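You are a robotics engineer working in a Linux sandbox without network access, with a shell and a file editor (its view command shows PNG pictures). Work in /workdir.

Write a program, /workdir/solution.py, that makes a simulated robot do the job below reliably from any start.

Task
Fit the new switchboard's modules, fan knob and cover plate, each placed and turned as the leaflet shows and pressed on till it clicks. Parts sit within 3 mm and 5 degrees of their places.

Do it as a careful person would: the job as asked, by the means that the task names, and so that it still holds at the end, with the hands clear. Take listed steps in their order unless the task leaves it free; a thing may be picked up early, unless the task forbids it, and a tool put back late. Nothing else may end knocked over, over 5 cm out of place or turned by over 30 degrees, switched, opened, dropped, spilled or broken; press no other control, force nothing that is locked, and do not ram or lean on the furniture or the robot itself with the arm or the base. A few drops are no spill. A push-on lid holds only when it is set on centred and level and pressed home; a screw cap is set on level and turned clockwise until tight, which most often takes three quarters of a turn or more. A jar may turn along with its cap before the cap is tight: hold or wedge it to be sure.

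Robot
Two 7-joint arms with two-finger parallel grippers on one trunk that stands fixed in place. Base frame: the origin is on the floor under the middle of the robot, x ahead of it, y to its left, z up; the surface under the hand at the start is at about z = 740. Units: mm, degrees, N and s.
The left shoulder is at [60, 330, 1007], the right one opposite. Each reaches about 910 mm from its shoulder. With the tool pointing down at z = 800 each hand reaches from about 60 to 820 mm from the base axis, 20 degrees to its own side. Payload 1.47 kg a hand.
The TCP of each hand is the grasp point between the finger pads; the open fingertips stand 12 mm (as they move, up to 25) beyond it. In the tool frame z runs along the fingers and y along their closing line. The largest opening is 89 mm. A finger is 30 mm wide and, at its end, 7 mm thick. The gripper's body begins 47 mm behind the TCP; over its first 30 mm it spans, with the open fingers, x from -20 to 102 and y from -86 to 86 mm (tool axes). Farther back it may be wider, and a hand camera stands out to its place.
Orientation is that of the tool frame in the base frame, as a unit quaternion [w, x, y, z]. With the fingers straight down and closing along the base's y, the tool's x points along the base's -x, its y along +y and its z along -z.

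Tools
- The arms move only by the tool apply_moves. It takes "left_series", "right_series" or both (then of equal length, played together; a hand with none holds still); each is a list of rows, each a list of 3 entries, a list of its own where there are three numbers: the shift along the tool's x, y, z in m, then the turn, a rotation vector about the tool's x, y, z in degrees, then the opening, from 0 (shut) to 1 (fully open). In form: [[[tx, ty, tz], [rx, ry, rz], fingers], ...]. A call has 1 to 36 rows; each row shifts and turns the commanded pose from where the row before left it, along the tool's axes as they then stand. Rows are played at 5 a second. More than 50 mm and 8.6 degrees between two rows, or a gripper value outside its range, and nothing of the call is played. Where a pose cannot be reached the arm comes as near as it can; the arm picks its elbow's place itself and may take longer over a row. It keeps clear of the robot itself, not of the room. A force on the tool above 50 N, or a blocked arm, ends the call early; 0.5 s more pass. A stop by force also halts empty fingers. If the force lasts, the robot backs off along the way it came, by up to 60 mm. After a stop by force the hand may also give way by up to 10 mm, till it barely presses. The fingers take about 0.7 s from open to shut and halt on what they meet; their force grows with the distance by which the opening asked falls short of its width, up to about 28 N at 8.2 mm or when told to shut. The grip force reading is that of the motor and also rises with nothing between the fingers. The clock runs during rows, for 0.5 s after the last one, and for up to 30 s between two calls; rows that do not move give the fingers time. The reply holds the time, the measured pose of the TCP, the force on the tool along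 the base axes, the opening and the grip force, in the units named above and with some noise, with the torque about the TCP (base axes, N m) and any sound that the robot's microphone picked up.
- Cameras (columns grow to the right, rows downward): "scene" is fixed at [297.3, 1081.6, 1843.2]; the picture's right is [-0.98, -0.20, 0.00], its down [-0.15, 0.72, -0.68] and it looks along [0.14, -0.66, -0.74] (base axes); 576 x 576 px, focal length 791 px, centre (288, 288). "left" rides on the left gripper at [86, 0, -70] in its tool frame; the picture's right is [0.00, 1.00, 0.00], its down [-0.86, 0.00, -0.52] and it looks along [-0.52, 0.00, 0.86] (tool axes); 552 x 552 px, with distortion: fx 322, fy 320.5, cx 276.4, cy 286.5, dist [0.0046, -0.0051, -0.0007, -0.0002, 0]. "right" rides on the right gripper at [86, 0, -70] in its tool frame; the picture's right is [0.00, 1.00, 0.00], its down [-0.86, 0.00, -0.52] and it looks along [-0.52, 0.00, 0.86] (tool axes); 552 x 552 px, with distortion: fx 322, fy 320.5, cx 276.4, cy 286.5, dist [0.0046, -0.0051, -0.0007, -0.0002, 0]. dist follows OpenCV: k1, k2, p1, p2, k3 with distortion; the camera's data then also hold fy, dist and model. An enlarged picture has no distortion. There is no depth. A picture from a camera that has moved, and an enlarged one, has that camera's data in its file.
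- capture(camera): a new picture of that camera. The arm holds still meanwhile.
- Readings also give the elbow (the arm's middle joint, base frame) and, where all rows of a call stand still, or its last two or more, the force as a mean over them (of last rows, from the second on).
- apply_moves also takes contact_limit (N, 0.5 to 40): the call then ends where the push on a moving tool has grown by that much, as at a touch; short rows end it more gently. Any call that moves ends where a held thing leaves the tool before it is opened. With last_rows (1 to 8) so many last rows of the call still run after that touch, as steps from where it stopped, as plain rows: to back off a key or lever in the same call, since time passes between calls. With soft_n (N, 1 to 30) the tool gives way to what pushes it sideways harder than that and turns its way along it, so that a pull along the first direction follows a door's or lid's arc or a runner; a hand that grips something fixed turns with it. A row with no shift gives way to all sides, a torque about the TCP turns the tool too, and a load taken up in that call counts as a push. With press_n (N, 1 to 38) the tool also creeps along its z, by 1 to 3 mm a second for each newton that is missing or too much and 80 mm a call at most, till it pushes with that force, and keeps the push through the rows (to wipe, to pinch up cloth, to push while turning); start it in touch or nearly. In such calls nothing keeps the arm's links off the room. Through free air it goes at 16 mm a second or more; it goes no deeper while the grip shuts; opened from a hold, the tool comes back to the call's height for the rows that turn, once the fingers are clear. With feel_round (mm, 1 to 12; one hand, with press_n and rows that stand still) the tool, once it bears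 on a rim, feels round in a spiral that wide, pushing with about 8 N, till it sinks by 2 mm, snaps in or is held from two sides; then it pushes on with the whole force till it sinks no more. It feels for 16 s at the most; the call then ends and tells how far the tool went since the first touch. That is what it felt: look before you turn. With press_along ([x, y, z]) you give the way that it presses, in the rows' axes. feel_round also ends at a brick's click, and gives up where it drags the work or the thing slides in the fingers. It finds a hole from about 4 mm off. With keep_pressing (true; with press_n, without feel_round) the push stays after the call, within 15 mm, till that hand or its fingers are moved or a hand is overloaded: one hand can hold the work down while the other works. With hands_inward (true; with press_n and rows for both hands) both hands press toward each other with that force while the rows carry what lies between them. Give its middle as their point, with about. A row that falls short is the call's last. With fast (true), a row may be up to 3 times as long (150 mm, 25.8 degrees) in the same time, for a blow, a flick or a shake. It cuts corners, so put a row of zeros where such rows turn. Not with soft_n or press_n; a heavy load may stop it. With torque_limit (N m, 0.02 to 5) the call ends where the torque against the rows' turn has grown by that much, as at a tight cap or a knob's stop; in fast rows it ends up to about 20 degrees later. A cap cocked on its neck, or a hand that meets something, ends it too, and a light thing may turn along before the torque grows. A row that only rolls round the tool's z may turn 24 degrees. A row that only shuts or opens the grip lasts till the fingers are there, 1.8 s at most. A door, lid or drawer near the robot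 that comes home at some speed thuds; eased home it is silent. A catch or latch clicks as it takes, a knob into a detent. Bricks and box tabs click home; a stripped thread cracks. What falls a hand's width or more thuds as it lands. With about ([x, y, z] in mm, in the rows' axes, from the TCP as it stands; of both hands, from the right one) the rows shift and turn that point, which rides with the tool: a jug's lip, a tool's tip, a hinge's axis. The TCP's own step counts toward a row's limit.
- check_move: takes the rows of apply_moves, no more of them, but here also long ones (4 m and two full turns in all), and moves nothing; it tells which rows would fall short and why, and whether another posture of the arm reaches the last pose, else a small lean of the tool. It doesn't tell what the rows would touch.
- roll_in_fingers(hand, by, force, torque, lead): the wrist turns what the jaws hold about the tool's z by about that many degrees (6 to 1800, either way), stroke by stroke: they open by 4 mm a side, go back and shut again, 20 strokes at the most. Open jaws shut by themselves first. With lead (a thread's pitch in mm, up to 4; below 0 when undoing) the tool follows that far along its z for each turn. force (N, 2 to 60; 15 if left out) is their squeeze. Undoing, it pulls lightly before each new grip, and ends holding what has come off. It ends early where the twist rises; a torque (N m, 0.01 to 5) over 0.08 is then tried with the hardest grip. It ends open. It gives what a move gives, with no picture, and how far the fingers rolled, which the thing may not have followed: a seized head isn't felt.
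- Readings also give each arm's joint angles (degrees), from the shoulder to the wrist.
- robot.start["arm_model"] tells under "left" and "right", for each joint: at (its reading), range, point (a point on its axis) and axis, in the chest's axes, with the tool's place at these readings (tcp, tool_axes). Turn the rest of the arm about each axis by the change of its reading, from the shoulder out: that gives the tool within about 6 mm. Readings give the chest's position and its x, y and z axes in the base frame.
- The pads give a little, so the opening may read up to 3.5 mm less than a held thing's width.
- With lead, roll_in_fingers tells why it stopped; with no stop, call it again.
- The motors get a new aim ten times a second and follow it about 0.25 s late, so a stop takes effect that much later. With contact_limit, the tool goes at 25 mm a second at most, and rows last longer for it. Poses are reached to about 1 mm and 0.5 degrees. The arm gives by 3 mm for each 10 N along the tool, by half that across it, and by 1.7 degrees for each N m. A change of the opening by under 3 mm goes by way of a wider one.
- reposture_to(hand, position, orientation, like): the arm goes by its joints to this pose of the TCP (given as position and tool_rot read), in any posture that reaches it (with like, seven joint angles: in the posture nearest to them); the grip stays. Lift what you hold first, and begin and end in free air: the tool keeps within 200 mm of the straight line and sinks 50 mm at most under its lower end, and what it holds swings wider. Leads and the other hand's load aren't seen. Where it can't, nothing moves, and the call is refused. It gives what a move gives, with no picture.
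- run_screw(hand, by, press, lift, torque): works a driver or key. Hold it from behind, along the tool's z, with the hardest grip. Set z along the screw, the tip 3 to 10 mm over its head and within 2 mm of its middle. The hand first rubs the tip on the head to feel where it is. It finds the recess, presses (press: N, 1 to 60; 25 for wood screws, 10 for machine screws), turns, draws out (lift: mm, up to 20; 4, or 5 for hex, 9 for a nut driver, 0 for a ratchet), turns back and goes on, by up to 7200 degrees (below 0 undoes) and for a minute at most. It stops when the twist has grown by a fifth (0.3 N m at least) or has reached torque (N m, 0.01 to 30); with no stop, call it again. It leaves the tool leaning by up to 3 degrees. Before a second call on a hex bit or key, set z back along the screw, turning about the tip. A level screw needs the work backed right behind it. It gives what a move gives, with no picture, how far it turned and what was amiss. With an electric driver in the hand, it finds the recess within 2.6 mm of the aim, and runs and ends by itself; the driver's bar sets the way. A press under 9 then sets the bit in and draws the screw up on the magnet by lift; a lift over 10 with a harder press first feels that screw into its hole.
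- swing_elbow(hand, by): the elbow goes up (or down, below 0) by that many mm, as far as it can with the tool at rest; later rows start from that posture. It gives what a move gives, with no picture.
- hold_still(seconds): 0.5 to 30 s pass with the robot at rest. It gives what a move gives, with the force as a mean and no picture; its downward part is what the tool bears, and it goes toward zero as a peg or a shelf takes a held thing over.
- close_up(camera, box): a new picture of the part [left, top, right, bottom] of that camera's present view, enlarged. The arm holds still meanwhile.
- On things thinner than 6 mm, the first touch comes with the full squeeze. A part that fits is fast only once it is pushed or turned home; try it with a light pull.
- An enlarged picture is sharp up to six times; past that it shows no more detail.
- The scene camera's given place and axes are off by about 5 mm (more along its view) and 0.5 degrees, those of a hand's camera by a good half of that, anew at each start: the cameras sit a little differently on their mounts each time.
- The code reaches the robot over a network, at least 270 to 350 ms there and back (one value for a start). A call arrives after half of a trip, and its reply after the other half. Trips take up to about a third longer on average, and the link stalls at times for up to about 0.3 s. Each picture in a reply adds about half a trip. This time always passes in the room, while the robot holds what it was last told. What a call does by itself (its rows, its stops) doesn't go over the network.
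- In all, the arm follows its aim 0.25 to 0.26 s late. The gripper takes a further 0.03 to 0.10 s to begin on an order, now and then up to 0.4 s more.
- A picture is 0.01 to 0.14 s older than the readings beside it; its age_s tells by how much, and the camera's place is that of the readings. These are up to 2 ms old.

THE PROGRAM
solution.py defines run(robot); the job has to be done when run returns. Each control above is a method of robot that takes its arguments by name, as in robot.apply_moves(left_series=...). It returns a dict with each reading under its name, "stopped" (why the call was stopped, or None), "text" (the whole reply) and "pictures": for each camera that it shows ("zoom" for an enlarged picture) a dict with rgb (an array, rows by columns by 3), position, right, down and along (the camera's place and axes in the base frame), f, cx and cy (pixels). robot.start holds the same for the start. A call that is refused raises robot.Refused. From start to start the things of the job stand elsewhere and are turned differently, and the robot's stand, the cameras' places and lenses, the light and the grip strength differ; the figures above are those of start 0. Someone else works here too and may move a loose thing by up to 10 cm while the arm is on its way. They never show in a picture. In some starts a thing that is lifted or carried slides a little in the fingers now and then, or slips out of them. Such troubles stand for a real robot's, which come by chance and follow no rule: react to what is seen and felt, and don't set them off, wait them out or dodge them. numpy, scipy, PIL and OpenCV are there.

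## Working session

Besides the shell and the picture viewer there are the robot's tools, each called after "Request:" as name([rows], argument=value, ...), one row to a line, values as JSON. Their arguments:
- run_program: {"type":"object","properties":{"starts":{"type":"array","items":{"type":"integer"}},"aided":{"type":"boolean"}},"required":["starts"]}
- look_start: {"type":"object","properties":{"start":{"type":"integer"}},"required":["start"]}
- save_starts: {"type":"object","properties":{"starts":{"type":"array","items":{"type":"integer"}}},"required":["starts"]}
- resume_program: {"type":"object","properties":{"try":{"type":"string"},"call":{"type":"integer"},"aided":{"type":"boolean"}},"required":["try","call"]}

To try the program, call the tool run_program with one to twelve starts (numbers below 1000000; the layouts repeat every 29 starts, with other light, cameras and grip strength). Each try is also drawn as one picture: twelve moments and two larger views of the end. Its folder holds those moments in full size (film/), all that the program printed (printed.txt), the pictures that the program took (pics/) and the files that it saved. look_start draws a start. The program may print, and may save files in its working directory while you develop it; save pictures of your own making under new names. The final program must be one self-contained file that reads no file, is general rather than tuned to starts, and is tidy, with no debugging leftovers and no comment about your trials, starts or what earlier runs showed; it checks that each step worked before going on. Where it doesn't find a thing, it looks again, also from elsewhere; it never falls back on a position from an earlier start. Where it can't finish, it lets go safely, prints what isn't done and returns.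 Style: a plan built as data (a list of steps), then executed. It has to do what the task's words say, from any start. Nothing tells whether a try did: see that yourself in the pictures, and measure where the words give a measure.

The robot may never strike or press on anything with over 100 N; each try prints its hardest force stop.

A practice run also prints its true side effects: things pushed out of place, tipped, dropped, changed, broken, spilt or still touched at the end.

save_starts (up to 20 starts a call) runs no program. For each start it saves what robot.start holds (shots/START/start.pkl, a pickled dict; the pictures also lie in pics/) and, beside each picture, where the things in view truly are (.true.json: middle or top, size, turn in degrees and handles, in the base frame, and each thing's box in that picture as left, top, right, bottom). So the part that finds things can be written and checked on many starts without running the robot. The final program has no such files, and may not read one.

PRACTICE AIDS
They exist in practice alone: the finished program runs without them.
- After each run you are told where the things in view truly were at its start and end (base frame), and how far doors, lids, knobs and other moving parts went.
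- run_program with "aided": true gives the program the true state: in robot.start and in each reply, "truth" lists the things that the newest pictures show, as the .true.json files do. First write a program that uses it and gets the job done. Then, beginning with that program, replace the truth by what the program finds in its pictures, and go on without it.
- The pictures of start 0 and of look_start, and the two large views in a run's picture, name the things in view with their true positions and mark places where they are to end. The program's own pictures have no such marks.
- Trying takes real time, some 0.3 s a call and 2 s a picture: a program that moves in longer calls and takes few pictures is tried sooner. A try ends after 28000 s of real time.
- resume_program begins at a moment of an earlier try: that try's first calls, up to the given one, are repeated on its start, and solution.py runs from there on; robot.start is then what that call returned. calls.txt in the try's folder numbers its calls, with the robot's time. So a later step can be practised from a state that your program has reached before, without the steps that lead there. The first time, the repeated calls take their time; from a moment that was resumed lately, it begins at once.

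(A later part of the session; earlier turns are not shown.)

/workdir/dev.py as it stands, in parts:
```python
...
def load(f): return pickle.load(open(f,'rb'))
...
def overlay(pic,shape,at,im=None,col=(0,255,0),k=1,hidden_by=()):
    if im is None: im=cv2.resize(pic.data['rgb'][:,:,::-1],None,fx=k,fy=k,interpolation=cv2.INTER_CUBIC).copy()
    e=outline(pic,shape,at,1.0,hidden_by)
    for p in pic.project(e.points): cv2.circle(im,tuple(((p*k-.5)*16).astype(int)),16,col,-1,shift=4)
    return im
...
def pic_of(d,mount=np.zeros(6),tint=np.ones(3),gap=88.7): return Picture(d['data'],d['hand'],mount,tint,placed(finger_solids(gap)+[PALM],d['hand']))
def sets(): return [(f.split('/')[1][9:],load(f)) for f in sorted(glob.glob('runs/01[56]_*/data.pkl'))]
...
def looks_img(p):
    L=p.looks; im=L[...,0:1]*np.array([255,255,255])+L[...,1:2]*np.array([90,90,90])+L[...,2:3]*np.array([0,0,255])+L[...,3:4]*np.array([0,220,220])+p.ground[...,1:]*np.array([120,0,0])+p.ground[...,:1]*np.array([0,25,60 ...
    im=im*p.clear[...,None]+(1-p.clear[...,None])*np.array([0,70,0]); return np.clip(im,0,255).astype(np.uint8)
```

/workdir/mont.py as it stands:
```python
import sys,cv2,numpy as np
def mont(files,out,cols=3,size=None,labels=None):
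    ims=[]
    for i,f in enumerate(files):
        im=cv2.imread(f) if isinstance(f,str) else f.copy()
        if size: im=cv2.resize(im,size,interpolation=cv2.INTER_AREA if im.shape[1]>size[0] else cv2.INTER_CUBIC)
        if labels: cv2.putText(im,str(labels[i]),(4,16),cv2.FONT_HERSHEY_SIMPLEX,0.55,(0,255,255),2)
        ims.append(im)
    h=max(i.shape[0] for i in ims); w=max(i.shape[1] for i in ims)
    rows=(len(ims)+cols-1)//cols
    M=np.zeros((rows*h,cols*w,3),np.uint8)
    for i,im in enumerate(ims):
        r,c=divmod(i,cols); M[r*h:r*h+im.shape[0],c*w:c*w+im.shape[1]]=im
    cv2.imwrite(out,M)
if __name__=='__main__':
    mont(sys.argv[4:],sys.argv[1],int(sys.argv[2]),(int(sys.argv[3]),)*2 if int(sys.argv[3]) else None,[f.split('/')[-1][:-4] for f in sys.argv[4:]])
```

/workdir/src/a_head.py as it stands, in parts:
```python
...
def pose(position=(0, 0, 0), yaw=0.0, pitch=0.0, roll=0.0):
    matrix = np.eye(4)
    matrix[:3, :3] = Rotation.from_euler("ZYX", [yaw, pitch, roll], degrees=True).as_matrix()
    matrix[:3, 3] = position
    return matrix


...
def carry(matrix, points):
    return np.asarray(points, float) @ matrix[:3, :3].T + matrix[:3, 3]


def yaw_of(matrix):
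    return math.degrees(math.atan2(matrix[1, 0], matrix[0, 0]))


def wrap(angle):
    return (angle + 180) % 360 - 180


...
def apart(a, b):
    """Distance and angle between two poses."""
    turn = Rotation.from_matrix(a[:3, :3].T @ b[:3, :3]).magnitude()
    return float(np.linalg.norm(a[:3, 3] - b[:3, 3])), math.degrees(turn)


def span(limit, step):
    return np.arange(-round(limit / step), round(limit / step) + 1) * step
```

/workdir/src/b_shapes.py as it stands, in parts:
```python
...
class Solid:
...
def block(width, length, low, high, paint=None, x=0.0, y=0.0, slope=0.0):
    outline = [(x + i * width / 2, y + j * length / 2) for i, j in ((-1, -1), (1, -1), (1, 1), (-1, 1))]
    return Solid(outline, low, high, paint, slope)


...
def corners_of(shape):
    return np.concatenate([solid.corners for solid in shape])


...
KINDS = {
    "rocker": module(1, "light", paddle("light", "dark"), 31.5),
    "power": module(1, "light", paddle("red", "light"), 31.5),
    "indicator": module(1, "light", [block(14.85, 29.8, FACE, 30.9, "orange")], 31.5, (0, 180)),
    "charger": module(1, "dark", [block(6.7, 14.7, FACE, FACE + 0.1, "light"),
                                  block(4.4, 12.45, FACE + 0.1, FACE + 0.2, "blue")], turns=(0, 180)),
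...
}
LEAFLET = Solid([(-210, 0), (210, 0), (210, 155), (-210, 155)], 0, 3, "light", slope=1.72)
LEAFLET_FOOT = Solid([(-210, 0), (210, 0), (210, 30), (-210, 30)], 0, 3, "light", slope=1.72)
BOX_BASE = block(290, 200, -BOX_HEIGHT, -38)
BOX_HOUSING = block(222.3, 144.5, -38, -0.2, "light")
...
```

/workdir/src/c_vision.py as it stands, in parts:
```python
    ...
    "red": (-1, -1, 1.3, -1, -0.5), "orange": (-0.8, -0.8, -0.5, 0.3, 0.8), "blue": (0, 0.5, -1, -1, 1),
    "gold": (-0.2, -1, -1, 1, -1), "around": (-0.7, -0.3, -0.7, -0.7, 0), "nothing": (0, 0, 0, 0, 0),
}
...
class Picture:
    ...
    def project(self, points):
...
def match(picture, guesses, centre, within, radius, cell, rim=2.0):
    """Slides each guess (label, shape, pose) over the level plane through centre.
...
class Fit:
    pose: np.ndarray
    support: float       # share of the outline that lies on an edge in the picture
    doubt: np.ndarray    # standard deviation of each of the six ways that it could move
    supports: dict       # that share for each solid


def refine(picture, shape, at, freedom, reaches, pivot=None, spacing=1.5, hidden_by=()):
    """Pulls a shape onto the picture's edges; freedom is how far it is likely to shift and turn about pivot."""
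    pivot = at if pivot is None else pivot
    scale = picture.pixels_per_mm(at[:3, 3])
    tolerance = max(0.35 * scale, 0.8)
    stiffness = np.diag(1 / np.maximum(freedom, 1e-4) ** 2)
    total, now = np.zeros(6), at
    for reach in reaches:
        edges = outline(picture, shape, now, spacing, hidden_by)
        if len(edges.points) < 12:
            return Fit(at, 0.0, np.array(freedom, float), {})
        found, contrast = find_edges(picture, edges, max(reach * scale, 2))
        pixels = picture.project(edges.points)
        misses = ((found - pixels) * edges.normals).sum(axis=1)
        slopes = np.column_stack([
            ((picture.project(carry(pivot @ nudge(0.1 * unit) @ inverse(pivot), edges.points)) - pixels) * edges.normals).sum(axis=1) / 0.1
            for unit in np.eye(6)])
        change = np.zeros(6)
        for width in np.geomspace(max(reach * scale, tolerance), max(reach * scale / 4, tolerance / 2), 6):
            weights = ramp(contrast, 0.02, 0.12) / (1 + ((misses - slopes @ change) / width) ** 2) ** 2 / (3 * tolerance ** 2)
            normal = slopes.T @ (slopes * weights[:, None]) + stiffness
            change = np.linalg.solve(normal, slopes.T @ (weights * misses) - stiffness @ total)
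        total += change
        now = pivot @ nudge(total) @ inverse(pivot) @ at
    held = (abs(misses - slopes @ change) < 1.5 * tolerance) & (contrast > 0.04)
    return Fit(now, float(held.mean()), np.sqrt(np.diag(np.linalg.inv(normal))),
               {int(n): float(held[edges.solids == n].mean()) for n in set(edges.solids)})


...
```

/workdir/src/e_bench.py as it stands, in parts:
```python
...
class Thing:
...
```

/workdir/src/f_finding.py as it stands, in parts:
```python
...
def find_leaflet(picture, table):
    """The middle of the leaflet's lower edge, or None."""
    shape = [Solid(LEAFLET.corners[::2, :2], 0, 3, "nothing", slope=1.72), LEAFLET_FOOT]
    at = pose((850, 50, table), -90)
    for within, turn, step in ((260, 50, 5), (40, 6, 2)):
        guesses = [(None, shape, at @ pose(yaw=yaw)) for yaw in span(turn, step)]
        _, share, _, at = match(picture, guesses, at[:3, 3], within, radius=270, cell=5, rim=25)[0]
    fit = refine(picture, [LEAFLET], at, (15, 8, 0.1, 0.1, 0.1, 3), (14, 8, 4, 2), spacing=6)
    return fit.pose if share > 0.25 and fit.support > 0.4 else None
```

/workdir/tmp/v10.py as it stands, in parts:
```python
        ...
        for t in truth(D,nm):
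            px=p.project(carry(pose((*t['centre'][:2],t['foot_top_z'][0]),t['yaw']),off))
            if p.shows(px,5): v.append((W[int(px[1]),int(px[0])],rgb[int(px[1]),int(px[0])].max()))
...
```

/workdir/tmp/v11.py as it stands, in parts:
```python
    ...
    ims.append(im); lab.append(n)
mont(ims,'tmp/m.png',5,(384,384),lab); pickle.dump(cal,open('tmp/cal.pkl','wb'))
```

View /workdir/tmp/m.png

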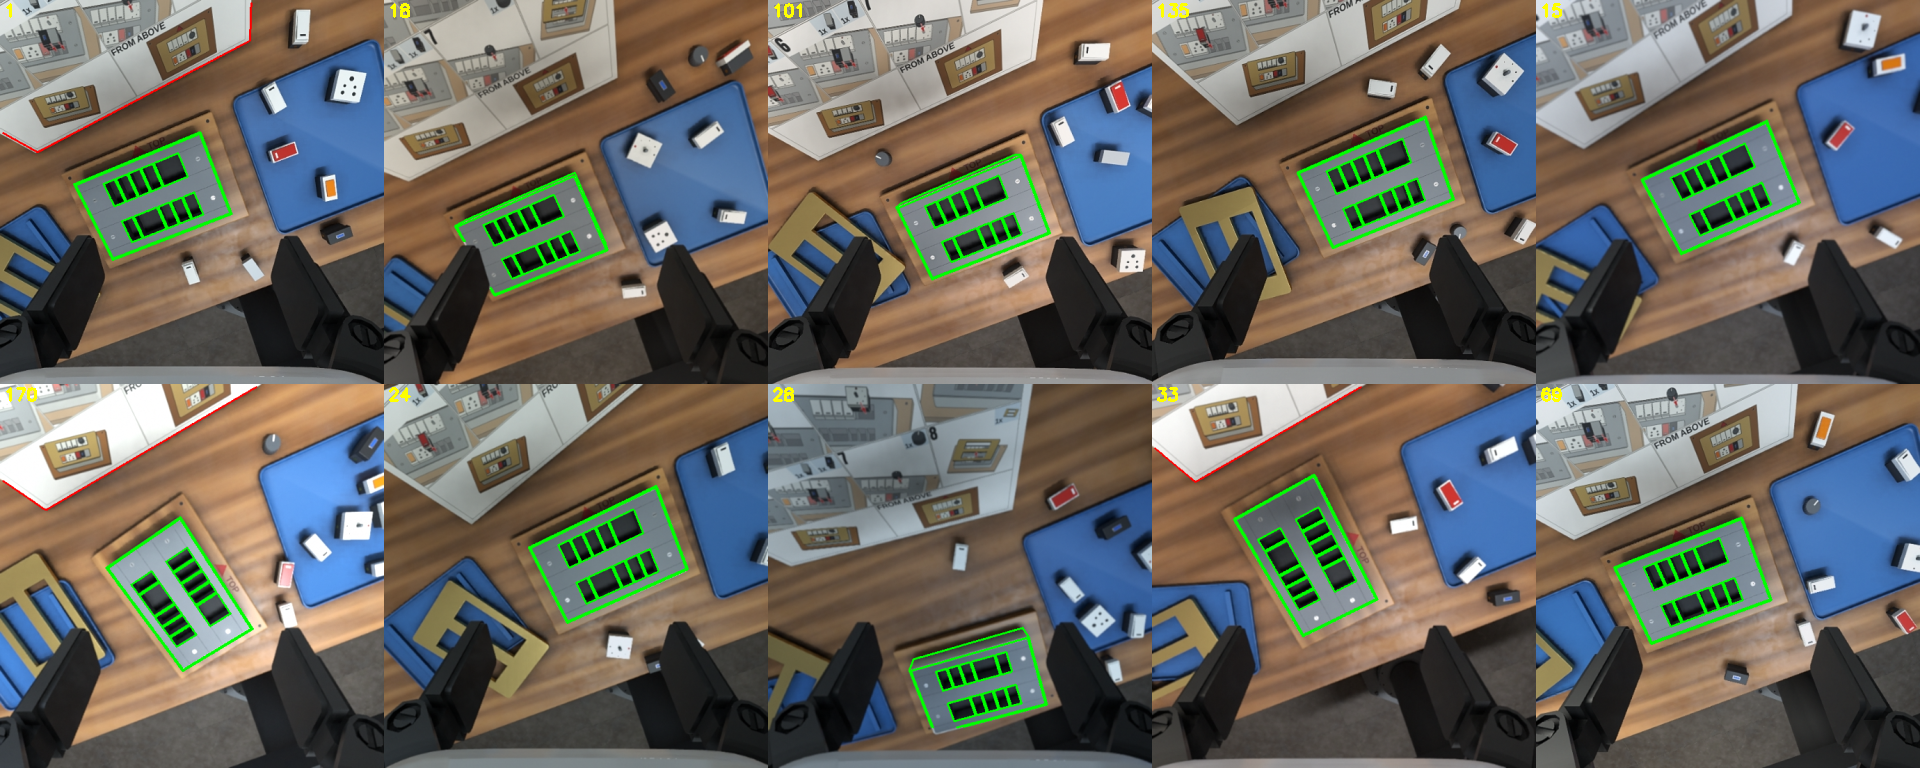

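```bash
cd /workdir && cat > tmp/v12.py <<'E'
import sys; sys.path.insert(0,'/workdir')
from dev import *
cal=load('tmp/cal.pkl'); ims=[];lab=[]
def find_leaflet(picture, table):
    shape = [Solid(LEAFLET.corners[::2, :2], 0, 3, "nothing", slope=1.72), LEAFLET_FOOT]
    at = pose((850, 50, table), -90)
    for within, turn, step in ((260, 50, 5), (40, 6, 2)):
        guesses = [(None, shape, at @ pose(yaw=yaw)) for yaw in span(turn, step)]
        sc, share, _, at = match(picture, guesses, at[:3, 3], within, radius=270, cell=5, rim=25)[0]
        print('   ',round(sc),round(share,2),at[:3,3],round(yaw_of(at)),end='')
    fit = refine(picture, [LEAFLET], at, (15, 8, 0.1, 0.1, 0.1, 3), (14, 8, 4, 2), spacing=6)
    print(' fit',fit.support,fit.pose[:3,3],round(yaw_of(fit.pose)))
    return fit.pose
for n,D in sets():
    p=pic_of(D['L2'],*cal[n,'left'][:2]); print(n,end=''); l=find_leaflet(p,740)
    ims.append(overlay(p,[LEAFLET],l,None,(0,0,255))); lab.append(n)
mont(ims,'tmp/m.png',5,(384,384),lab)
E
python3 tmp/v12.py
```

```text
1    6773 0.28 [865.  85. 740.] -85    7752 0.31 [865.  90. 740.] -87 fit 0.8888888888888888 [863.87  84.59 740.  ] -87
18    9003 0.39 [935. 115. 740.] -105    11857 0.43 [930. 110. 740.] -105 fit 0.189873417721519 [930.39 115.28 740.  ] -108
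101    9613 0.42 [940.  55. 740.] -110    13191 0.46 [940.  55. 740.] -114 fit 0.27058823529411763 [938.02  54.   740.  ] -113
135    7041 0.31 [980. 140. 740.] -120    10738 0.38 [960. 145. 740.] -114 fit 0.16216216216216217 [959.31 148.25 740.  ] -114
15    5895 0.27 [990. 220. 740.] -125    6319 0.25 [975. 215. 740.] -119 fit 0.1791044776119403 [976.68 216.68 740.  ] -120
170    6494 0.27 [905.  40. 740.] -85    7043 0.25 [905.  45. 740.] -85 fit 1.0 [903.69  43.33 740.  ] -85
24    7756 0.33 [945. 170. 740.] -95    11217 0.39 [945. 165. 740.] -99 fit 0.34328358208955223 [942.96 162.39 740.  ] -95
28    12285 0.53 [895.  90. 740.] -100    13979 0.54 [890.  80. 740.] -98 fit 0.29213483146067415 [889.33  80.7  740.  ] -98
33    7589 0.32 [950.  20. 740.] -85    8535 0.28 [950.  30. 740.] -87 fit 1.0 [950.53  26.08 740.  ] -86
69    9222 0.4 [960.  65. 740.] -110    11984 0.41 [950.  70. 740.] -112 fit 0.22784810126582278 [951.61  64.99 740.  ] -113
```

```bash
cd /workdir && sed -i 's/shape = \[Solid(LEAFLET.corners\[::2, :2\], 0, 3, "nothing", slope=1.72), LEAFLET_FOOT\]/shape = [block(490, 70, 0, 0.1, "orange"), Solid(LEAFLET.corners[::2, :2], 0, 3, "nothing", slope=1.72), LEAFLET_FOOT]/; s/radius=270, cell=5, rim=25/radius=270, cell=5, rim=0/' tmp/v12.py && python3 tmp/v12.py
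```

```text
1    21245 0.55 [865.  85. 740.] -85    22534 0.57 [865.  85. 740.] -87 fit 0.8888888888888888 [863.87  84.58 740.  ] -87
18    20117 0.54 [825. 140. 740.] -90    21647 0.59 [830. 130. 740.] -88 fit 0.9278350515463918 [829.28 128.44 740.  ] -88
101    21108 0.56 [835.  80. 740.] -90    20762 0.57 [835.  80. 740.] -90 fit 0.85 [834.81  74.57 740.  ] -90
135    18192 0.47 [875. -15. 740.] -85    20528 0.51 [875.  -5. 740.] -87 fit 0.9895833333333334 [875.41  -5.66 740.  ] -87
15    19174 0.5 [875.  75. 740.] -85    21003 0.52 [880.  65. 740.] -83 fit 0.9655172413793104 [879.68  67.93 740.  ] -82
170    20126 0.52 [905.  40. 740.] -85    20779 0.49 [905.  45. 740.] -85 fit 1.0 [903.69  43.33 740.  ] -85
24    17519 0.46 [890.   0. 740.] -75    19052 0.48 [890.   5. 740.] -77 fit 1.0 [889.89   3.49 740.  ] -76
28    20249 0.53 [785. 150. 740.] -100    19487 0.59 [785. 140. 740.] -98 fit 0.9363636363636364 [785.34 142.3  740.  ] -99
33    19203 0.5 [950.  25. 740.] -85    20640 0.46 [950.  30. 740.] -87 fit 1.0 [950.53  26.08 740.  ] -86
69    21589 0.58 [850.  90. 740.] -90    21420 0.57 [850.  85. 740.] -90 fit 0.8829787234042553 [851.72  82.37 740.  ] -89
```

View /workdir/tmp/m.png

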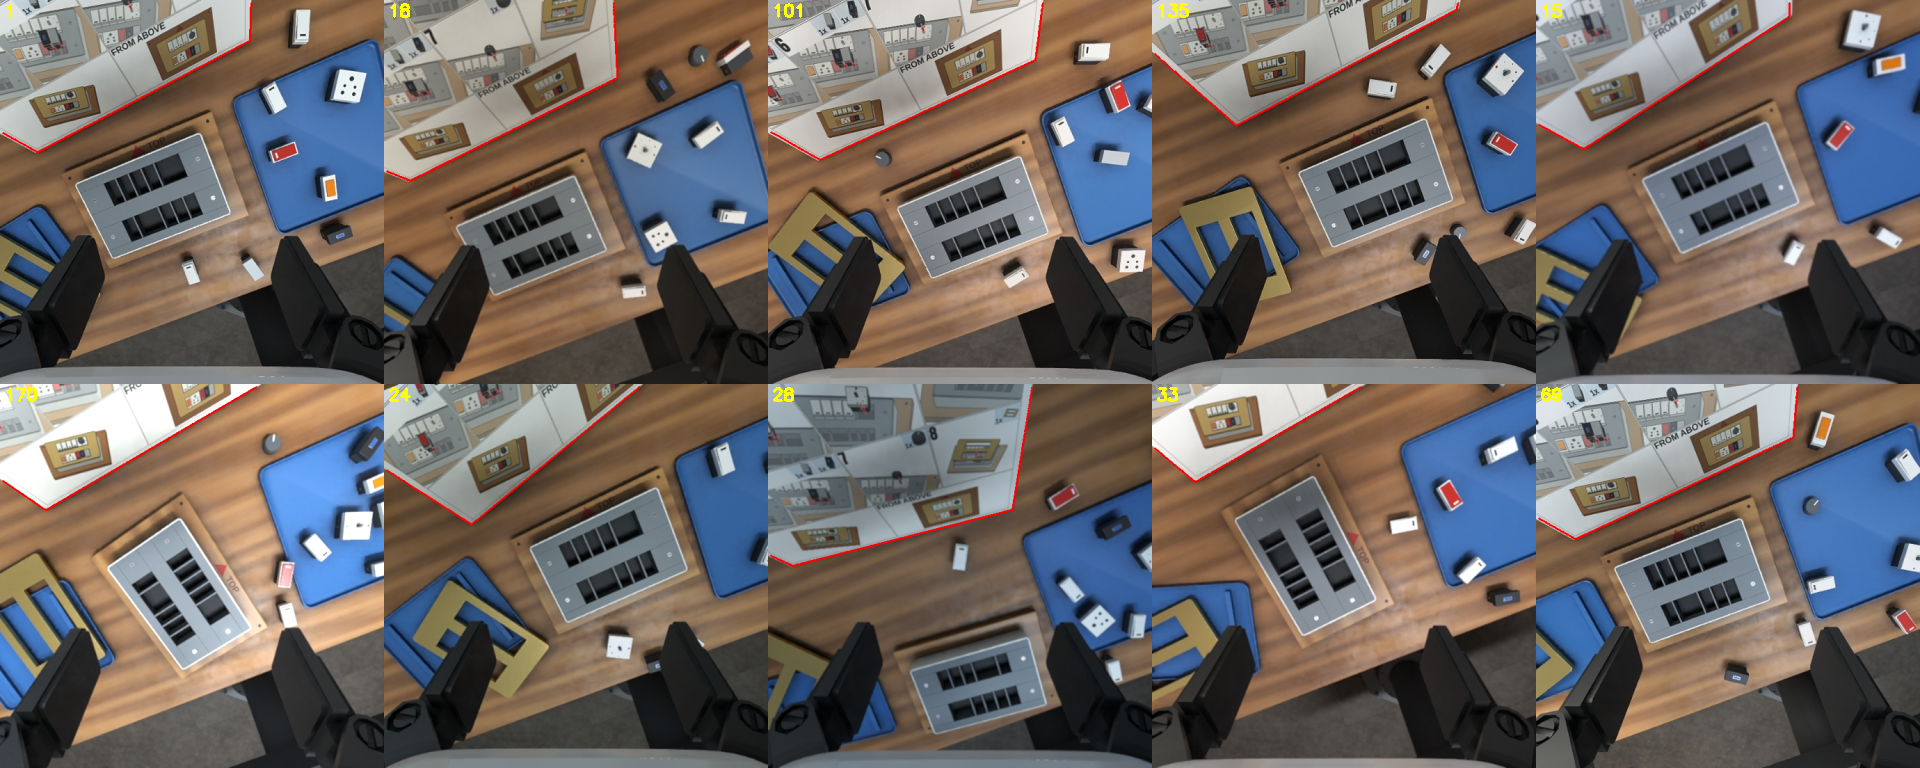

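```bash
cd /workdir && python3 - <<'E'
p='/workdir/src/f_finding.py'; s=open(p).read()
s=s.replace('''    shape = [Solid(LEAFLET.corners[::2, :2], 0, 3, "nothing", slope=1.72), LEAFLET_FOOT]
''','''    shape = [block(490, 70, 0, 0.1, "wood"), leaflet_part(155, "nothing"), leaflet_part(30, "light")]
''').replace("cell=5, rim=25)","cell=5, rim=0)").replace("share > 0.25 and fit.support > 0.4","share > 0.25 and fit.support > 0.6")
s+='''def resting_poses(kind, tipped):
    """The ways in which a part can lie on the level, with its middle over the origin."""
    tilts = [(86, 0), (-86, 0), (0, 83), (0, -83), (180, 0)] if tipped else [(0, 0)]
    for pitch, roll in tilts:
        turned = pose(pitch=pitch, roll=roll)
        corners = carry(turned, corners_of(KINDS[kind].shape))
        middle = (corners.min(axis=0) + corners.max(axis=0)) / 2
        yield pose((-middle[0], -middle[1], -corners[:, 2].min())) @ turned


def judge(picture, kind, at, hidden_by):
    """Fits a guess to the edges. Returns its worth, its share of the best match of colours, and the fit."""
    shape, pivot = KINDS[kind].shape, pose(carry(at, (0, 0, KINDS[kind].waist)))
    tilt = 1.0 if at[2, 2] > 0.99 else 4.0
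    fit = refine(picture, shape, at, (3, 3, 1.5, tilt, tilt, 6), (3, 2, 1.2, 0.7), pivot, 1.2, hidden_by)
    area, share = match(picture, [(kind, shape, fit.pose)], pivot[:3, 3], 0, radius=44, cell=0.8)[0][:2]
    return fit.evidence + area / 8, share, fit


def identify(picture, kinds, spot, within, hidden_by=()):
    """The part that stands or lies near a spot on the table, or None."""
    judged = []
    for tipped in (False, True):
        guesses = [((kind, number), KINDS[kind].shape, pose(spot, yaw) @ rest)
                   for kind in kinds for number, rest in enumerate(resting_poses(kind, tipped)) for yaw in range(0, 360, 15)]
        chosen = []
        for _, _, label, at in match(picture, guesses, spot + (0, 0, 22), within, radius=44, cell=1.5):
            if not any(label[0] == kind and apart(at, other)[1] < 40 for kind, other in chosen):
                chosen.append((label[0], at))
            if len(chosen) == 14:
                break
        judged += [(*judge(picture, kind, at, hidden_by), kind) for kind, at in chosen]
        judged.sort(key=lambda entry: -entry[0])
        _, share, fit, kind = judged[0]
        if share > 0.55 and fit.support > 0.75:
            break
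    identify.last = judged
    return Thing(kind, fit.pose) if share > 0.35 and fit.support > 0.55 else None


'''
open(p,'w').write(s)
p='/workdir/src/b_shapes.py'; s=open(p).read()
a=s.index("LEAFLET = Solid"); b=s.index("BOX_BASE =")
s=s[:a]+'''

def leaflet_part(depth, paint):
    """The leaflet, which leans back from its lower edge, as far as this depth."""
    return Solid([(-210, 0), (210, 0), (210, depth), (-210, depth)], 0, 3, paint, slope=1.72)


LEAFLET = leaflet_part(155, "light")
'''+s[b:]
open(p,'w').write(s)
p='/workdir/src/c_vision.py'; s=open(p).read()
s=s.replace('''"gold": (-0.2, -1, -1, 1, -1), "around"''','''"gold": (-0.2, -1, -1, 1, -1), "wood": (-0.8, -0.8, 0, 0, 0.8),
    "around"''')
s=s.replace('''    doubt: np.ndarray    # standard deviation of each of the six ways that it could move
    supports: dict       # that share for each solid
''','''    evidence: float      # the length that does, less the length that does not
    supports: dict       # that share for each solid
''')
s=s.replace("return Fit(at, 0.0, np.array(freedom, float), {})","return Fit(at, 0.0, 0.0, {})")
s=s.replace("np.sqrt(np.diag(np.linalg.inv(normal))),","float((2 * held - 1).sum() * spacing),")
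open(p,'w').write(s)
E
cat > tmp/v13.py <<'E'
import sys; sys.path.insert(0,'/workdir')
from dev import *
cal=load('tmp/cal.pkl'); ims=[];lab=[]; panels=[]
PARTS=[k for k in KINDS if k!='cover']
for n,D in sets()[int(sys.argv[1])::2]:
    p=pic_of(D['L2'],*cal[n,'left'][:2]); l=find_leaflet(p,740)
    x,s=np.meshgrid(np.arange(-210,210,.7),np.arange(100,0,-.7)); px=p.project(carry(l,np.dstack([x,s*.5,3+s*.86]))).astype(np.float32)
    panels.append(cv2.remap(p.data['rgb'][:,:,::-1],px,None,cv2.INTER_CUBIC))
    parts=[t for t in D['truth'] if ('module' in t['name'] and 'tray' not in t['name']) or 'knob' in t['name']]
    for i in range(1,12):
        d=D[f'part{i}']; side='left' if np.allclose(d['hand'],D['L2']['hand'],atol=1.5) else 'right'
        q=pic_of(d,*cal[n,side][:2]); t=min(parts,key=lambda t:np.linalg.norm(q.project(np.array(t['centre']))-276))
        spot=np.array([*t['centre'][:2],t['foot_top_z'][0]])+np.r_[np.random.uniform(-8,8,2),0]; t0=time.time()
        th=identify(q,PARTS,spot,14); J=identify.last
        name=t['name'].split()[0].replace('fan','knob'); w,sh,f,k=J[0]
        dy=wrap(yaw_of(f.pose)-t['yaw']); 
        if len(KINDS[name].turns)>1: dy=wrap(2*dy)/2
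        rival=next(j for j in J if j[3]!=k or (apart(j[2].pose,f.pose)[1]>20 and len(KINDS[k].turns)==1))
        bad=th is None or k!=name or abs(dy)>3 or f.pose[2,2]<.99
        print(n,name,'BAD' if bad else 'ok',k,'w',round(w),'share %.2f sup %.2f'%(sh,f.support),'d',(f.pose[:3,3]-[*t['centre'][:2],t['foot_top_z'][0]]).round(1),round(dy,1),'rival',rival[3],round(rival[0]),'%.1fs'%(time.time()-t0))
        ims.append(overlay(q,KINDS[k].shape,f.pose)[126:426,126:426]); lab.append(n+k)
mont(ims,'tmp/m%s.png'%sys.argv[1],11,(170,170),lab); cv2.imwrite('tmp/p%s.png'%sys.argv[1],np.vstack(panels))
E
export OMP_NUM_THREADS=1; (python3 tmp/v13.py 0 > tmp/o1 & python3 tmp/v13.py 1 > tmp/o2; wait; cat tmp/o1 tmp/o2); python3 -c "
import cv2,numpy as np
cv2.imwrite('tmp/m.png',np.vstack([cv2.imread('tmp/m0.png'),cv2.imread('tmp/m1.png')]));cv2.imwrite('tmp/p.png',np.hstack([cv2.imread('tmp/p0.png'),cv2.imread('tmp/p1.png')]))"
```

```text
1 rocker ok rocker w 314 share 0.40 sup 1.00 d [ 0.7  1.1 -0.3] 0.1 rival blank 286 7.4s
1 indicator ok indicator w 409 share 0.82 sup 0.97 d [-0.  -0.2 -0.1] -0.4 rival blank 217 1.5s
1 power ok power w 496 share 0.79 sup 0.99 d [ 0.9  0.2 -0.3] -0.4 rival power 394 2.0s
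1 charger ok charger w 367 share 0.80 sup 0.97 d [-1.2 -0.  -0.7] -0.3 rival knob -10 1.8s
1 blank ok blank w 280 share 0.74 sup 0.93 d [ 0.   0.2 -0.8] -0.4 rival rocker 251 1.8s
1 knob BAD knob w 99 share 0.71 sup 0.74 d [ 0.2  0.  15.3] 59.2 rival knob 99 7.8s
1 rocker ok rocker w 332 share 0.91 sup 0.98 d [ 0.2 -0.7 -0.3] -0.1 rival blank 306 2.0s
1 rocker ok rocker w 308 share 0.61 sup 0.96 d [ 0.6 -0.  -0.6] -0.2 rival blank 281 1.8s
1 rocker ok rocker w 295 share 0.49 sup 0.94 d [ 0.5 -0.4  0.2] 0.4 rival blank 266 9.1s
1 regulator ok regulator w 567 share 0.93 sup 0.99 d [ 0.6 -0.8 -0.2] -0.3 rival regulator 508 2.0s
1 socket ok socket w 523 share 0.95 sup 1.00 d [ 0.7  0.3 -0.4] 0.4 rival regulator 371 2.3s
101 knob ok knob w 133 share 0.65 sup 0.83 d [-0.   0.2 -0.1] 1.3 rival knob 91 2.0s
101 rocker ok rocker w 251 share 0.79 sup 0.79 d [-0.4  0.4  0.1] 0.4 rival blank 230 2.0s
101 rocker ok rocker w 358 share 0.81 sup 0.94 d [0.8 0.2 0.1] -0.2 rival blank 334 1.6s
101 socket ok socket w 499 share 0.73 sup 0.87 d [-0.1 -1.1 -0.1] 0.3 rival regulator 355 2.2s
101 blank ok blank w 327 share 0.75 sup 0.93 d [ 1.1 -0.  -0. ] -0.0 rival rocker 298 2.2s
101 rocker ok rocker w 356 share 0.80 sup 0.97 d [ 0.9  0.7 -0.1] 0.1 rival blank 332 1.5s
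101 regulator ok regulator w 546 share 0.88 sup 0.97 d [ 0.3 -0.6  0.1] 0.5 rival regulator 487 1.9s
101 indicator ok indicator w 435 share 0.87 sup 0.98 d [ 1.  -0.1 -0.3] -0.1 rival blank 244 1.6s
101 charger ok charger w 372 share 0.81 sup 0.99 d [ 0.6 -0.4 -0.5] 0.5 rival knob 15 1.8s
101 rocker ok rocker w 306 share 0.84 sup 0.98 d [ 0.5 -0.   0.4] -0.0 rival blank 282 1.7s
101 power ok power w 426 share 0.65 sup 0.96 d [-0.1 -0.3  0.3] -0.4 rival power 356 1.8s
15 rocker ok rocker w 340 share 0.80 sup 0.94 d [-0.3  0.3 -0.1] 0.7 rival blank 316 1.6s
15 rocker ok rocker w 289 share 0.94 sup 1.00 d [-0.4  0.2 -0.4] -0.5 rival blank 264 1.6s
15 power ok power w 484 share 0.75 sup 0.96 d [ 0.3  0.6 -0.4] -0.2 rival power 370 1.7s
15 rocker ok rocker w 321 share 0.84 sup 0.91 d [ 0.2 -0.1 -0.1] -0.3 rival blank 303 1.5s
15 rocker ok rocker w 371 share 0.90 sup 0.99 d [-0.3 -0.3  0.1] -0.3 rival blank 345 1.7s
15 socket ok socket w 518 share 0.89 sup 0.93 d [-0.2 -0.5  0. ] 0.5 rival regulator 343 2.0s
15 charger ok charger w 312 share 0.53 sup 0.94 d [ 0.1  1.1 -0.7] 0.1 rival rocker 158 8.3s
15 regulator ok regulator w 529 share 0.89 sup 0.95 d [-0.4  1.  -0. ] 0.2 rival regulator 473 2.2s
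15 indicator ok indicator w 314 share 0.89 sup 0.95 d [-0.5  0.9 -0.2] -0.0 rival knob -42 1.6s
15 blank ok blank w 324 share 0.76 sup 0.94 d [ 0.7  0.6 -0.6] -0.0 rival rocker 295 1.5s
15 knob BAD knob w 108 share 0.79 sup 0.71 d [-1.   0.8  0.1] -3.2 rival knob 99 7.4s
24 rocker ok rocker w 366 share 0.83 sup 0.92 d [ 0.6  1.1 -0.9] 0.4 rival blank 342 2.3s
24 regulator ok regulator w 498 share 0.86 sup 0.87 d [-0.9 -0.2 -1.3] 0.5 rival regulator 455 2.8s
24 indicator ok indicator w 319 share 0.90 sup 0.92 d [-0.1 -0.1 -0.8] 0.6 rival blank 133 2.3s
24 charger ok charger w 306 share 0.44 sup 1.00 d [-0.4 -0.  -1.4] -0.0 rival blank 140 9.3s
24 socket ok socket w 508 share 0.93 sup 0.91 d [ 0.1 -0.6 -1.9] 0.2 rival regulator 337 2.6s
24 power ok power w 484 share 0.81 sup 0.99 d [-0.3  0.2 -0.7] -0.4 rival power 404 2.4s
24 blank ok blank w 305 share 0.83 sup 0.91 d [ 0.  -0.2 -1.3] 0.5 rival rocker 276 2.1s
24 knob BAD knob w 67 share 0.72 sup 0.58 d [ 0.9  1.3 15.1] 103.9 rival knob 67 7.2s
24 rocker ok rocker w 344 share 0.81 sup 0.93 d [-0.1 -0.  -1. ] -0.0 rival blank 317 1.8s
24 rocker ok rocker w 235 share 0.89 sup 0.78 d [-0.2  0.1 -0.9] -0.2 rival blank 203 1.9s
24 rocker ok rocker w 313 share 0.77 sup 0.94 d [-0.4  0.2 -0.7] 0.3 rival blank 289 2.3s
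33 rocker ok rocker w 308 share 0.82 sup 0.98 d [-0.7  0.2  0.3] -0.1 rival blank 289 2.2s
33 rocker ok rocker w 319 share 0.91 sup 0.98 d [-0.1 -0.7  0.6] -0.0 rival blank 294 1.6s
33 charger ok charger w 284 share 0.73 sup 0.88 d [-0.3 -0.7 -0.2] -0.4 rival knob 6 1.8s
33 socket ok socket w 640 share 0.87 sup 0.98 d [ 0.3 -2.3 -0.4] -0.5 rival regulator 454 2.4s
33 blank ok blank w 327 share 0.84 sup 0.99 d [-0.2 -1.6  0.2] -0.5 rival rocker 298 2.3s
33 knob ok knob w 131 share 0.74 sup 0.82 d [-0.2 -1.9  0.3] 1.0 rival knob 90 2.3s
33 rocker ok rocker w 352 share 0.87 sup 0.95 d [ 0.6 -1.4  0.3] 0.2 rival blank 326 2.3s
33 rocker ok rocker w 275 share 0.92 sup 0.97 d [ 0.4 -0.4  0.1] -0.0 rival blank 250 2.2s
33 regulator ok regulator w 509 share 0.96 sup 1.00 d [ 0.2 -0.6  0.1] -0.3 rival regulator 442 2.7s
33 indicator ok indicator w 372 share 0.69 sup 0.93 d [-0.4 -1.5 -0.1] -0.3 rival blank 169 2.3s
33 power ok power w 426 share 0.52 sup 0.95 d [ 0.5 -0.8  0.3] 0.2 rival power 322 8.4s
18 regulator ok regulator w 500 share 0.91 sup 0.84 d [-0.1  0.9 -0.3] 0.1 rival regulator 471 2.0s
18 rocker ok rocker w 362 share 0.79 sup 0.94 d [ 0.3  0.7 -0.8] 0.2 rival blank 337 1.8s
18 rocker ok rocker w 343 share 0.84 sup 0.95 d [-0.1  0.2 -0.8] -0.3 rival blank 318 1.5s
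18 rocker ok rocker w 252 share 0.71 sup 0.79 d [-1.5  0.1 -0.7] 0.5 rival blank 229 1.5s
18 indicator BAD indicator w 240 share 0.26 sup 0.83 d [-0.3 -0.5 -0.7] 0.2 rival blank 199 7.8s
18 socket ok socket w 503 share 0.95 sup 1.00 d [-0.8  0.3 -0.5] 0.6 rival regulator 321 2.2s
18 rocker ok rocker w 268 share 0.92 sup 1.00 d [-0.7  0.3 -0.7] 0.8 rival blank 242 1.8s
18 power BAD blank w 319 share 0.49 sup 0.99 d [-15.7  -2.4   8.3] -179.8 rival power 293 9.1s
18 charger ok charger w 312 share 0.53 sup 0.95 d [-0.8  0.1  0.1] 0.5 rival rocker 82 8.2s
18 blank ok blank w 290 share 0.83 sup 0.93 d [-0.4  1.  -0.9] -0.3 rival rocker 261 2.1s
18 knob ok knob w 118 share 0.69 sup 0.78 d [-0.9  0.3 -0.1] -0.7 rival knob 105 2.0s
135 rocker ok rocker w 350 share 0.82 sup 0.99 d [ 0.3  0.3 -0.8] 0.4 rival blank 324 2.0s
135 rocker ok rocker w 326 share 0.71 sup 0.91 d [ 0.7 -0.2 -0.5] 0.5 rival blank 296 2.3s
135 power ok power w 522 share 0.78 sup 1.00 d [ 1.2  0.6 -0.4] 0.6 rival power 406 2.1s
135 charger ok charger w 260 share 0.77 sup 0.87 d [-0.8  0.1 -0.3] 0.9 rival knob 21 1.6s
135 knob ok knob w 137 share 0.78 sup 0.84 d [0.4 0.6 0.1] 1.8 rival knob 95 1.7s
135 rocker ok rocker w 350 share 0.76 sup 0.95 d [ 0.5  1.1 -0.4] 0.5 rival blank 326 2.1s
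135 indicator ok indicator w 436 share 0.85 sup 0.97 d [ 1.4 -0.8 -0.5] 0.4 rival blank 247 2.1s
135 blank ok blank w 235 share 0.86 sup 0.78 d [ 0.4 -1.1 -0.5] 0.7 rival rocker 206 1.8s
135 rocker ok rocker w 354 share 0.85 sup 0.91 d [-0.8  1.1  0. ] 0.3 rival blank 329 1.5s
135 regulator ok regulator w 523 share 0.91 sup 0.95 d [-0.5 -0.1  0.3] 0.2 rival regulator 457 1.9s
135 socket ok socket w 591 share 0.89 sup 0.97 d [ 0.  -0.6 -0.2] 0.1 rival regulator 409 1.7s
170 rocker ok rocker w 370 share 0.89 sup 0.99 d [-0.6 -0.6  0.5] -0.4 rival blank 343 1.9s
170 rocker ok rocker w 291 share 0.94 sup 1.00 d [-0.3  0.6  0.7] 0.3 rival blank 266 1.7s
170 rocker ok rocker w 348 share 0.85 sup 0.92 d [-1.2 -0.4  0.5] -0.3 rival blank 325 1.4s
170 regulator ok regulator w 620 share 0.87 sup 0.96 d [-0.1 -0.6  0.1] -0.1 rival regulator 579 1.9s
170 power ok power w 430 share 0.85 sup 0.98 d [-0.7  0.2  1.3] 0.2 rival power 374 1.6s
170 rocker ok rocker w 327 share 0.91 sup 0.95 d [-0.3 -0.9  0.6] 0.2 rival blank 303 1.5s
170 socket ok socket w 581 share 0.87 sup 0.94 d [-0.2 -0.1  0.9] -0.1 rival regulator 402 2.7s
170 blank ok blank w 290 share 0.88 sup 0.93 d [ 0.2  0.5 -0.3] -0.4 rival rocker 261 1.9s
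170 indicator ok indicator w 309 share 0.82 sup 0.86 d [-0.7  0.4  0.4] -0.6 rival blank 112 1.5s
170 charger ok charger w 241 share 0.91 sup 0.81 d [-0.5  0.2  0.2] -0.3 rival knob 9 1.8s
170 knob ok knob w 128 share 0.64 sup 0.81 d [-0.7  0.1 -0. ] 2.6 rival knob 83 1.7s
28 rocker ok rocker w 288 share 0.94 sup 1.00 d [-0.7  0.5  0.4] 0.1 rival blank 265 1.7s
28 rocker ok rocker w 378 share 0.82 sup 1.00 d [-0.4 -0.3 -0.2] -0.5 rival blank 354 1.7s
28 rocker ok rocker w 330 share 0.90 sup 0.97 d [-0.   0.1  0.3] 0.3 rival blank 306 2.1s
28 rocker ok rocker w 333 share 0.69 sup 0.93 d [-0.5 -0.3 -0.1] -0.1 rival blank 308 2.2s
28 regulator ok regulator w 571 share 0.86 sup 0.97 d [ 0.1 -0.3 -0.3] 0.3 rival regulator 514 2.3s
28 socket ok socket w 535 share 0.92 sup 0.94 d [0.2 0.4 0.1] -0.1 rival regulator 354 2.3s
28 charger ok charger w 357 share 0.70 sup 0.97 d [ 0.5 -0.2 -0.9] 0.4 rival knob -21 1.8s
28 blank ok blank w 216 share 0.79 sup 0.73 d [-0.7 -0.1 -0.9] 0.5 rival rocker 187 8.5s
28 knob ok knob w 125 share 0.88 sup 0.86 d [-0.2  0.7  0.1] 2.2 rival knob 90 2.2s
28 indicator ok indicator w 364 share 0.83 sup 0.95 d [-0.4  0.1 -0.2] 0.3 rival blank 164 1.6s
28 power ok power w 399 share 0.70 sup 0.93 d [-0.4  0.1  0.5] -0.2 rival power 295 1.8s
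69 rocker ok rocker w 290 share 0.93 sup 1.00 d [-0.3  0.8 -0.7] 0.1 rival blank 265 1.6s
69 rocker ok rocker w 328 share 0.89 sup 0.94 d [ 0.3  0.4 -0.2] -0.0 rival blank 303 1.4s
69 regulator ok regulator w 622 share 0.86 sup 0.97 d [-0.4 -0.4 -1.1] -0.6 rival regulator 566 2.1s
69 power ok power w 474 share 0.84 sup 0.92 d [-0.6  0.3 -0.7] -0.4 rival power 348 2.0s
69 charger ok charger w 311 share 0.45 sup 0.95 d [ 0.4  1.2 -1.1] -0.2 rival indicator 65 7.8s
69 rocker ok rocker w 382 share 0.87 sup 0.97 d [ 0.5 -0.6 -1.1] 0.1 rival blank 355 1.9s
69 blank ok blank w 266 share 0.94 sup 0.99 d [-0.3  0.1 -0.7] 0.1 rival rocker 237 1.5s
69 rocker ok rocker w 289 share 0.89 sup 0.90 d [ 0.2  0.4 -0.7] -0.2 rival blank 267 1.6s
69 indicator ok indicator w 420 share 0.84 sup 0.98 d [ 0.9  0.9 -1.3] 0.2 rival blank 235 1.8s
69 socket ok socket w 569 share 0.94 sup 0.98 d [-0.2 -0.4 -1.2] 0.3 rival regulator 404 2.3s
69 knob ok knob w 118 share 0.37 sup 0.84 d [ 0.6 -0.1 -0.4] 2.1 rival knob 85 7.5s
```

View /workdir/tmp/p.png

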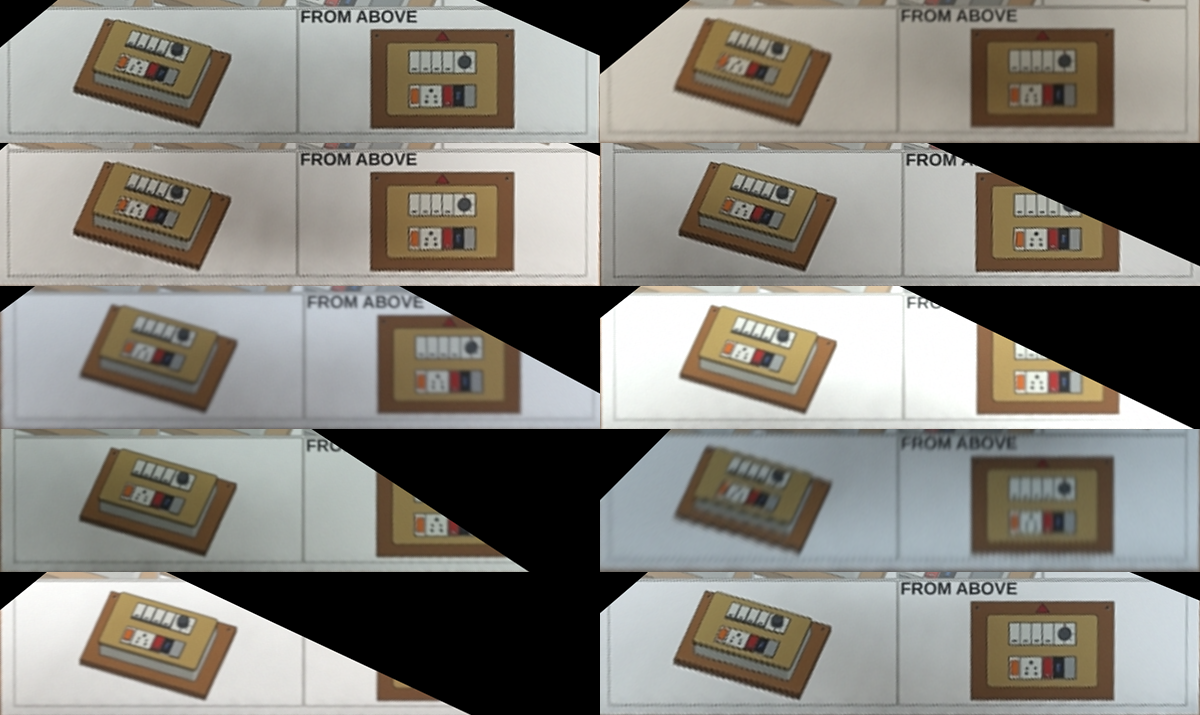

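```bash
cd /workdir && cat > tmp/v14.py <<'E'
import sys; sys.path.insert(0,'/workdir')
from dev import *
cal=load('tmp/cal.pkl'); S=dict(sets()); ims=[];lab=[]
for n,i in [('1',6),('15',11),('24',8),('18',5),('18',8),('1',1),('24',4),('69',11)]:
    D=S[n]; d=D[f'part{i}']; side='left' if np.allclose(d['hand'],D['L2']['hand'],atol=1.5) else 'right'
    q=pic_of(d,*cal[n,side][:2]); ims+= [q.data['rgb'][76:476,76:476,::-1],looks_img(q)[76:476,76:476]]; lab+=[n,n]
mont(ims,'tmp/m.png',8,(230,230),lab)
E
python3 tmp/v14.py
```

```text
(no output)
```

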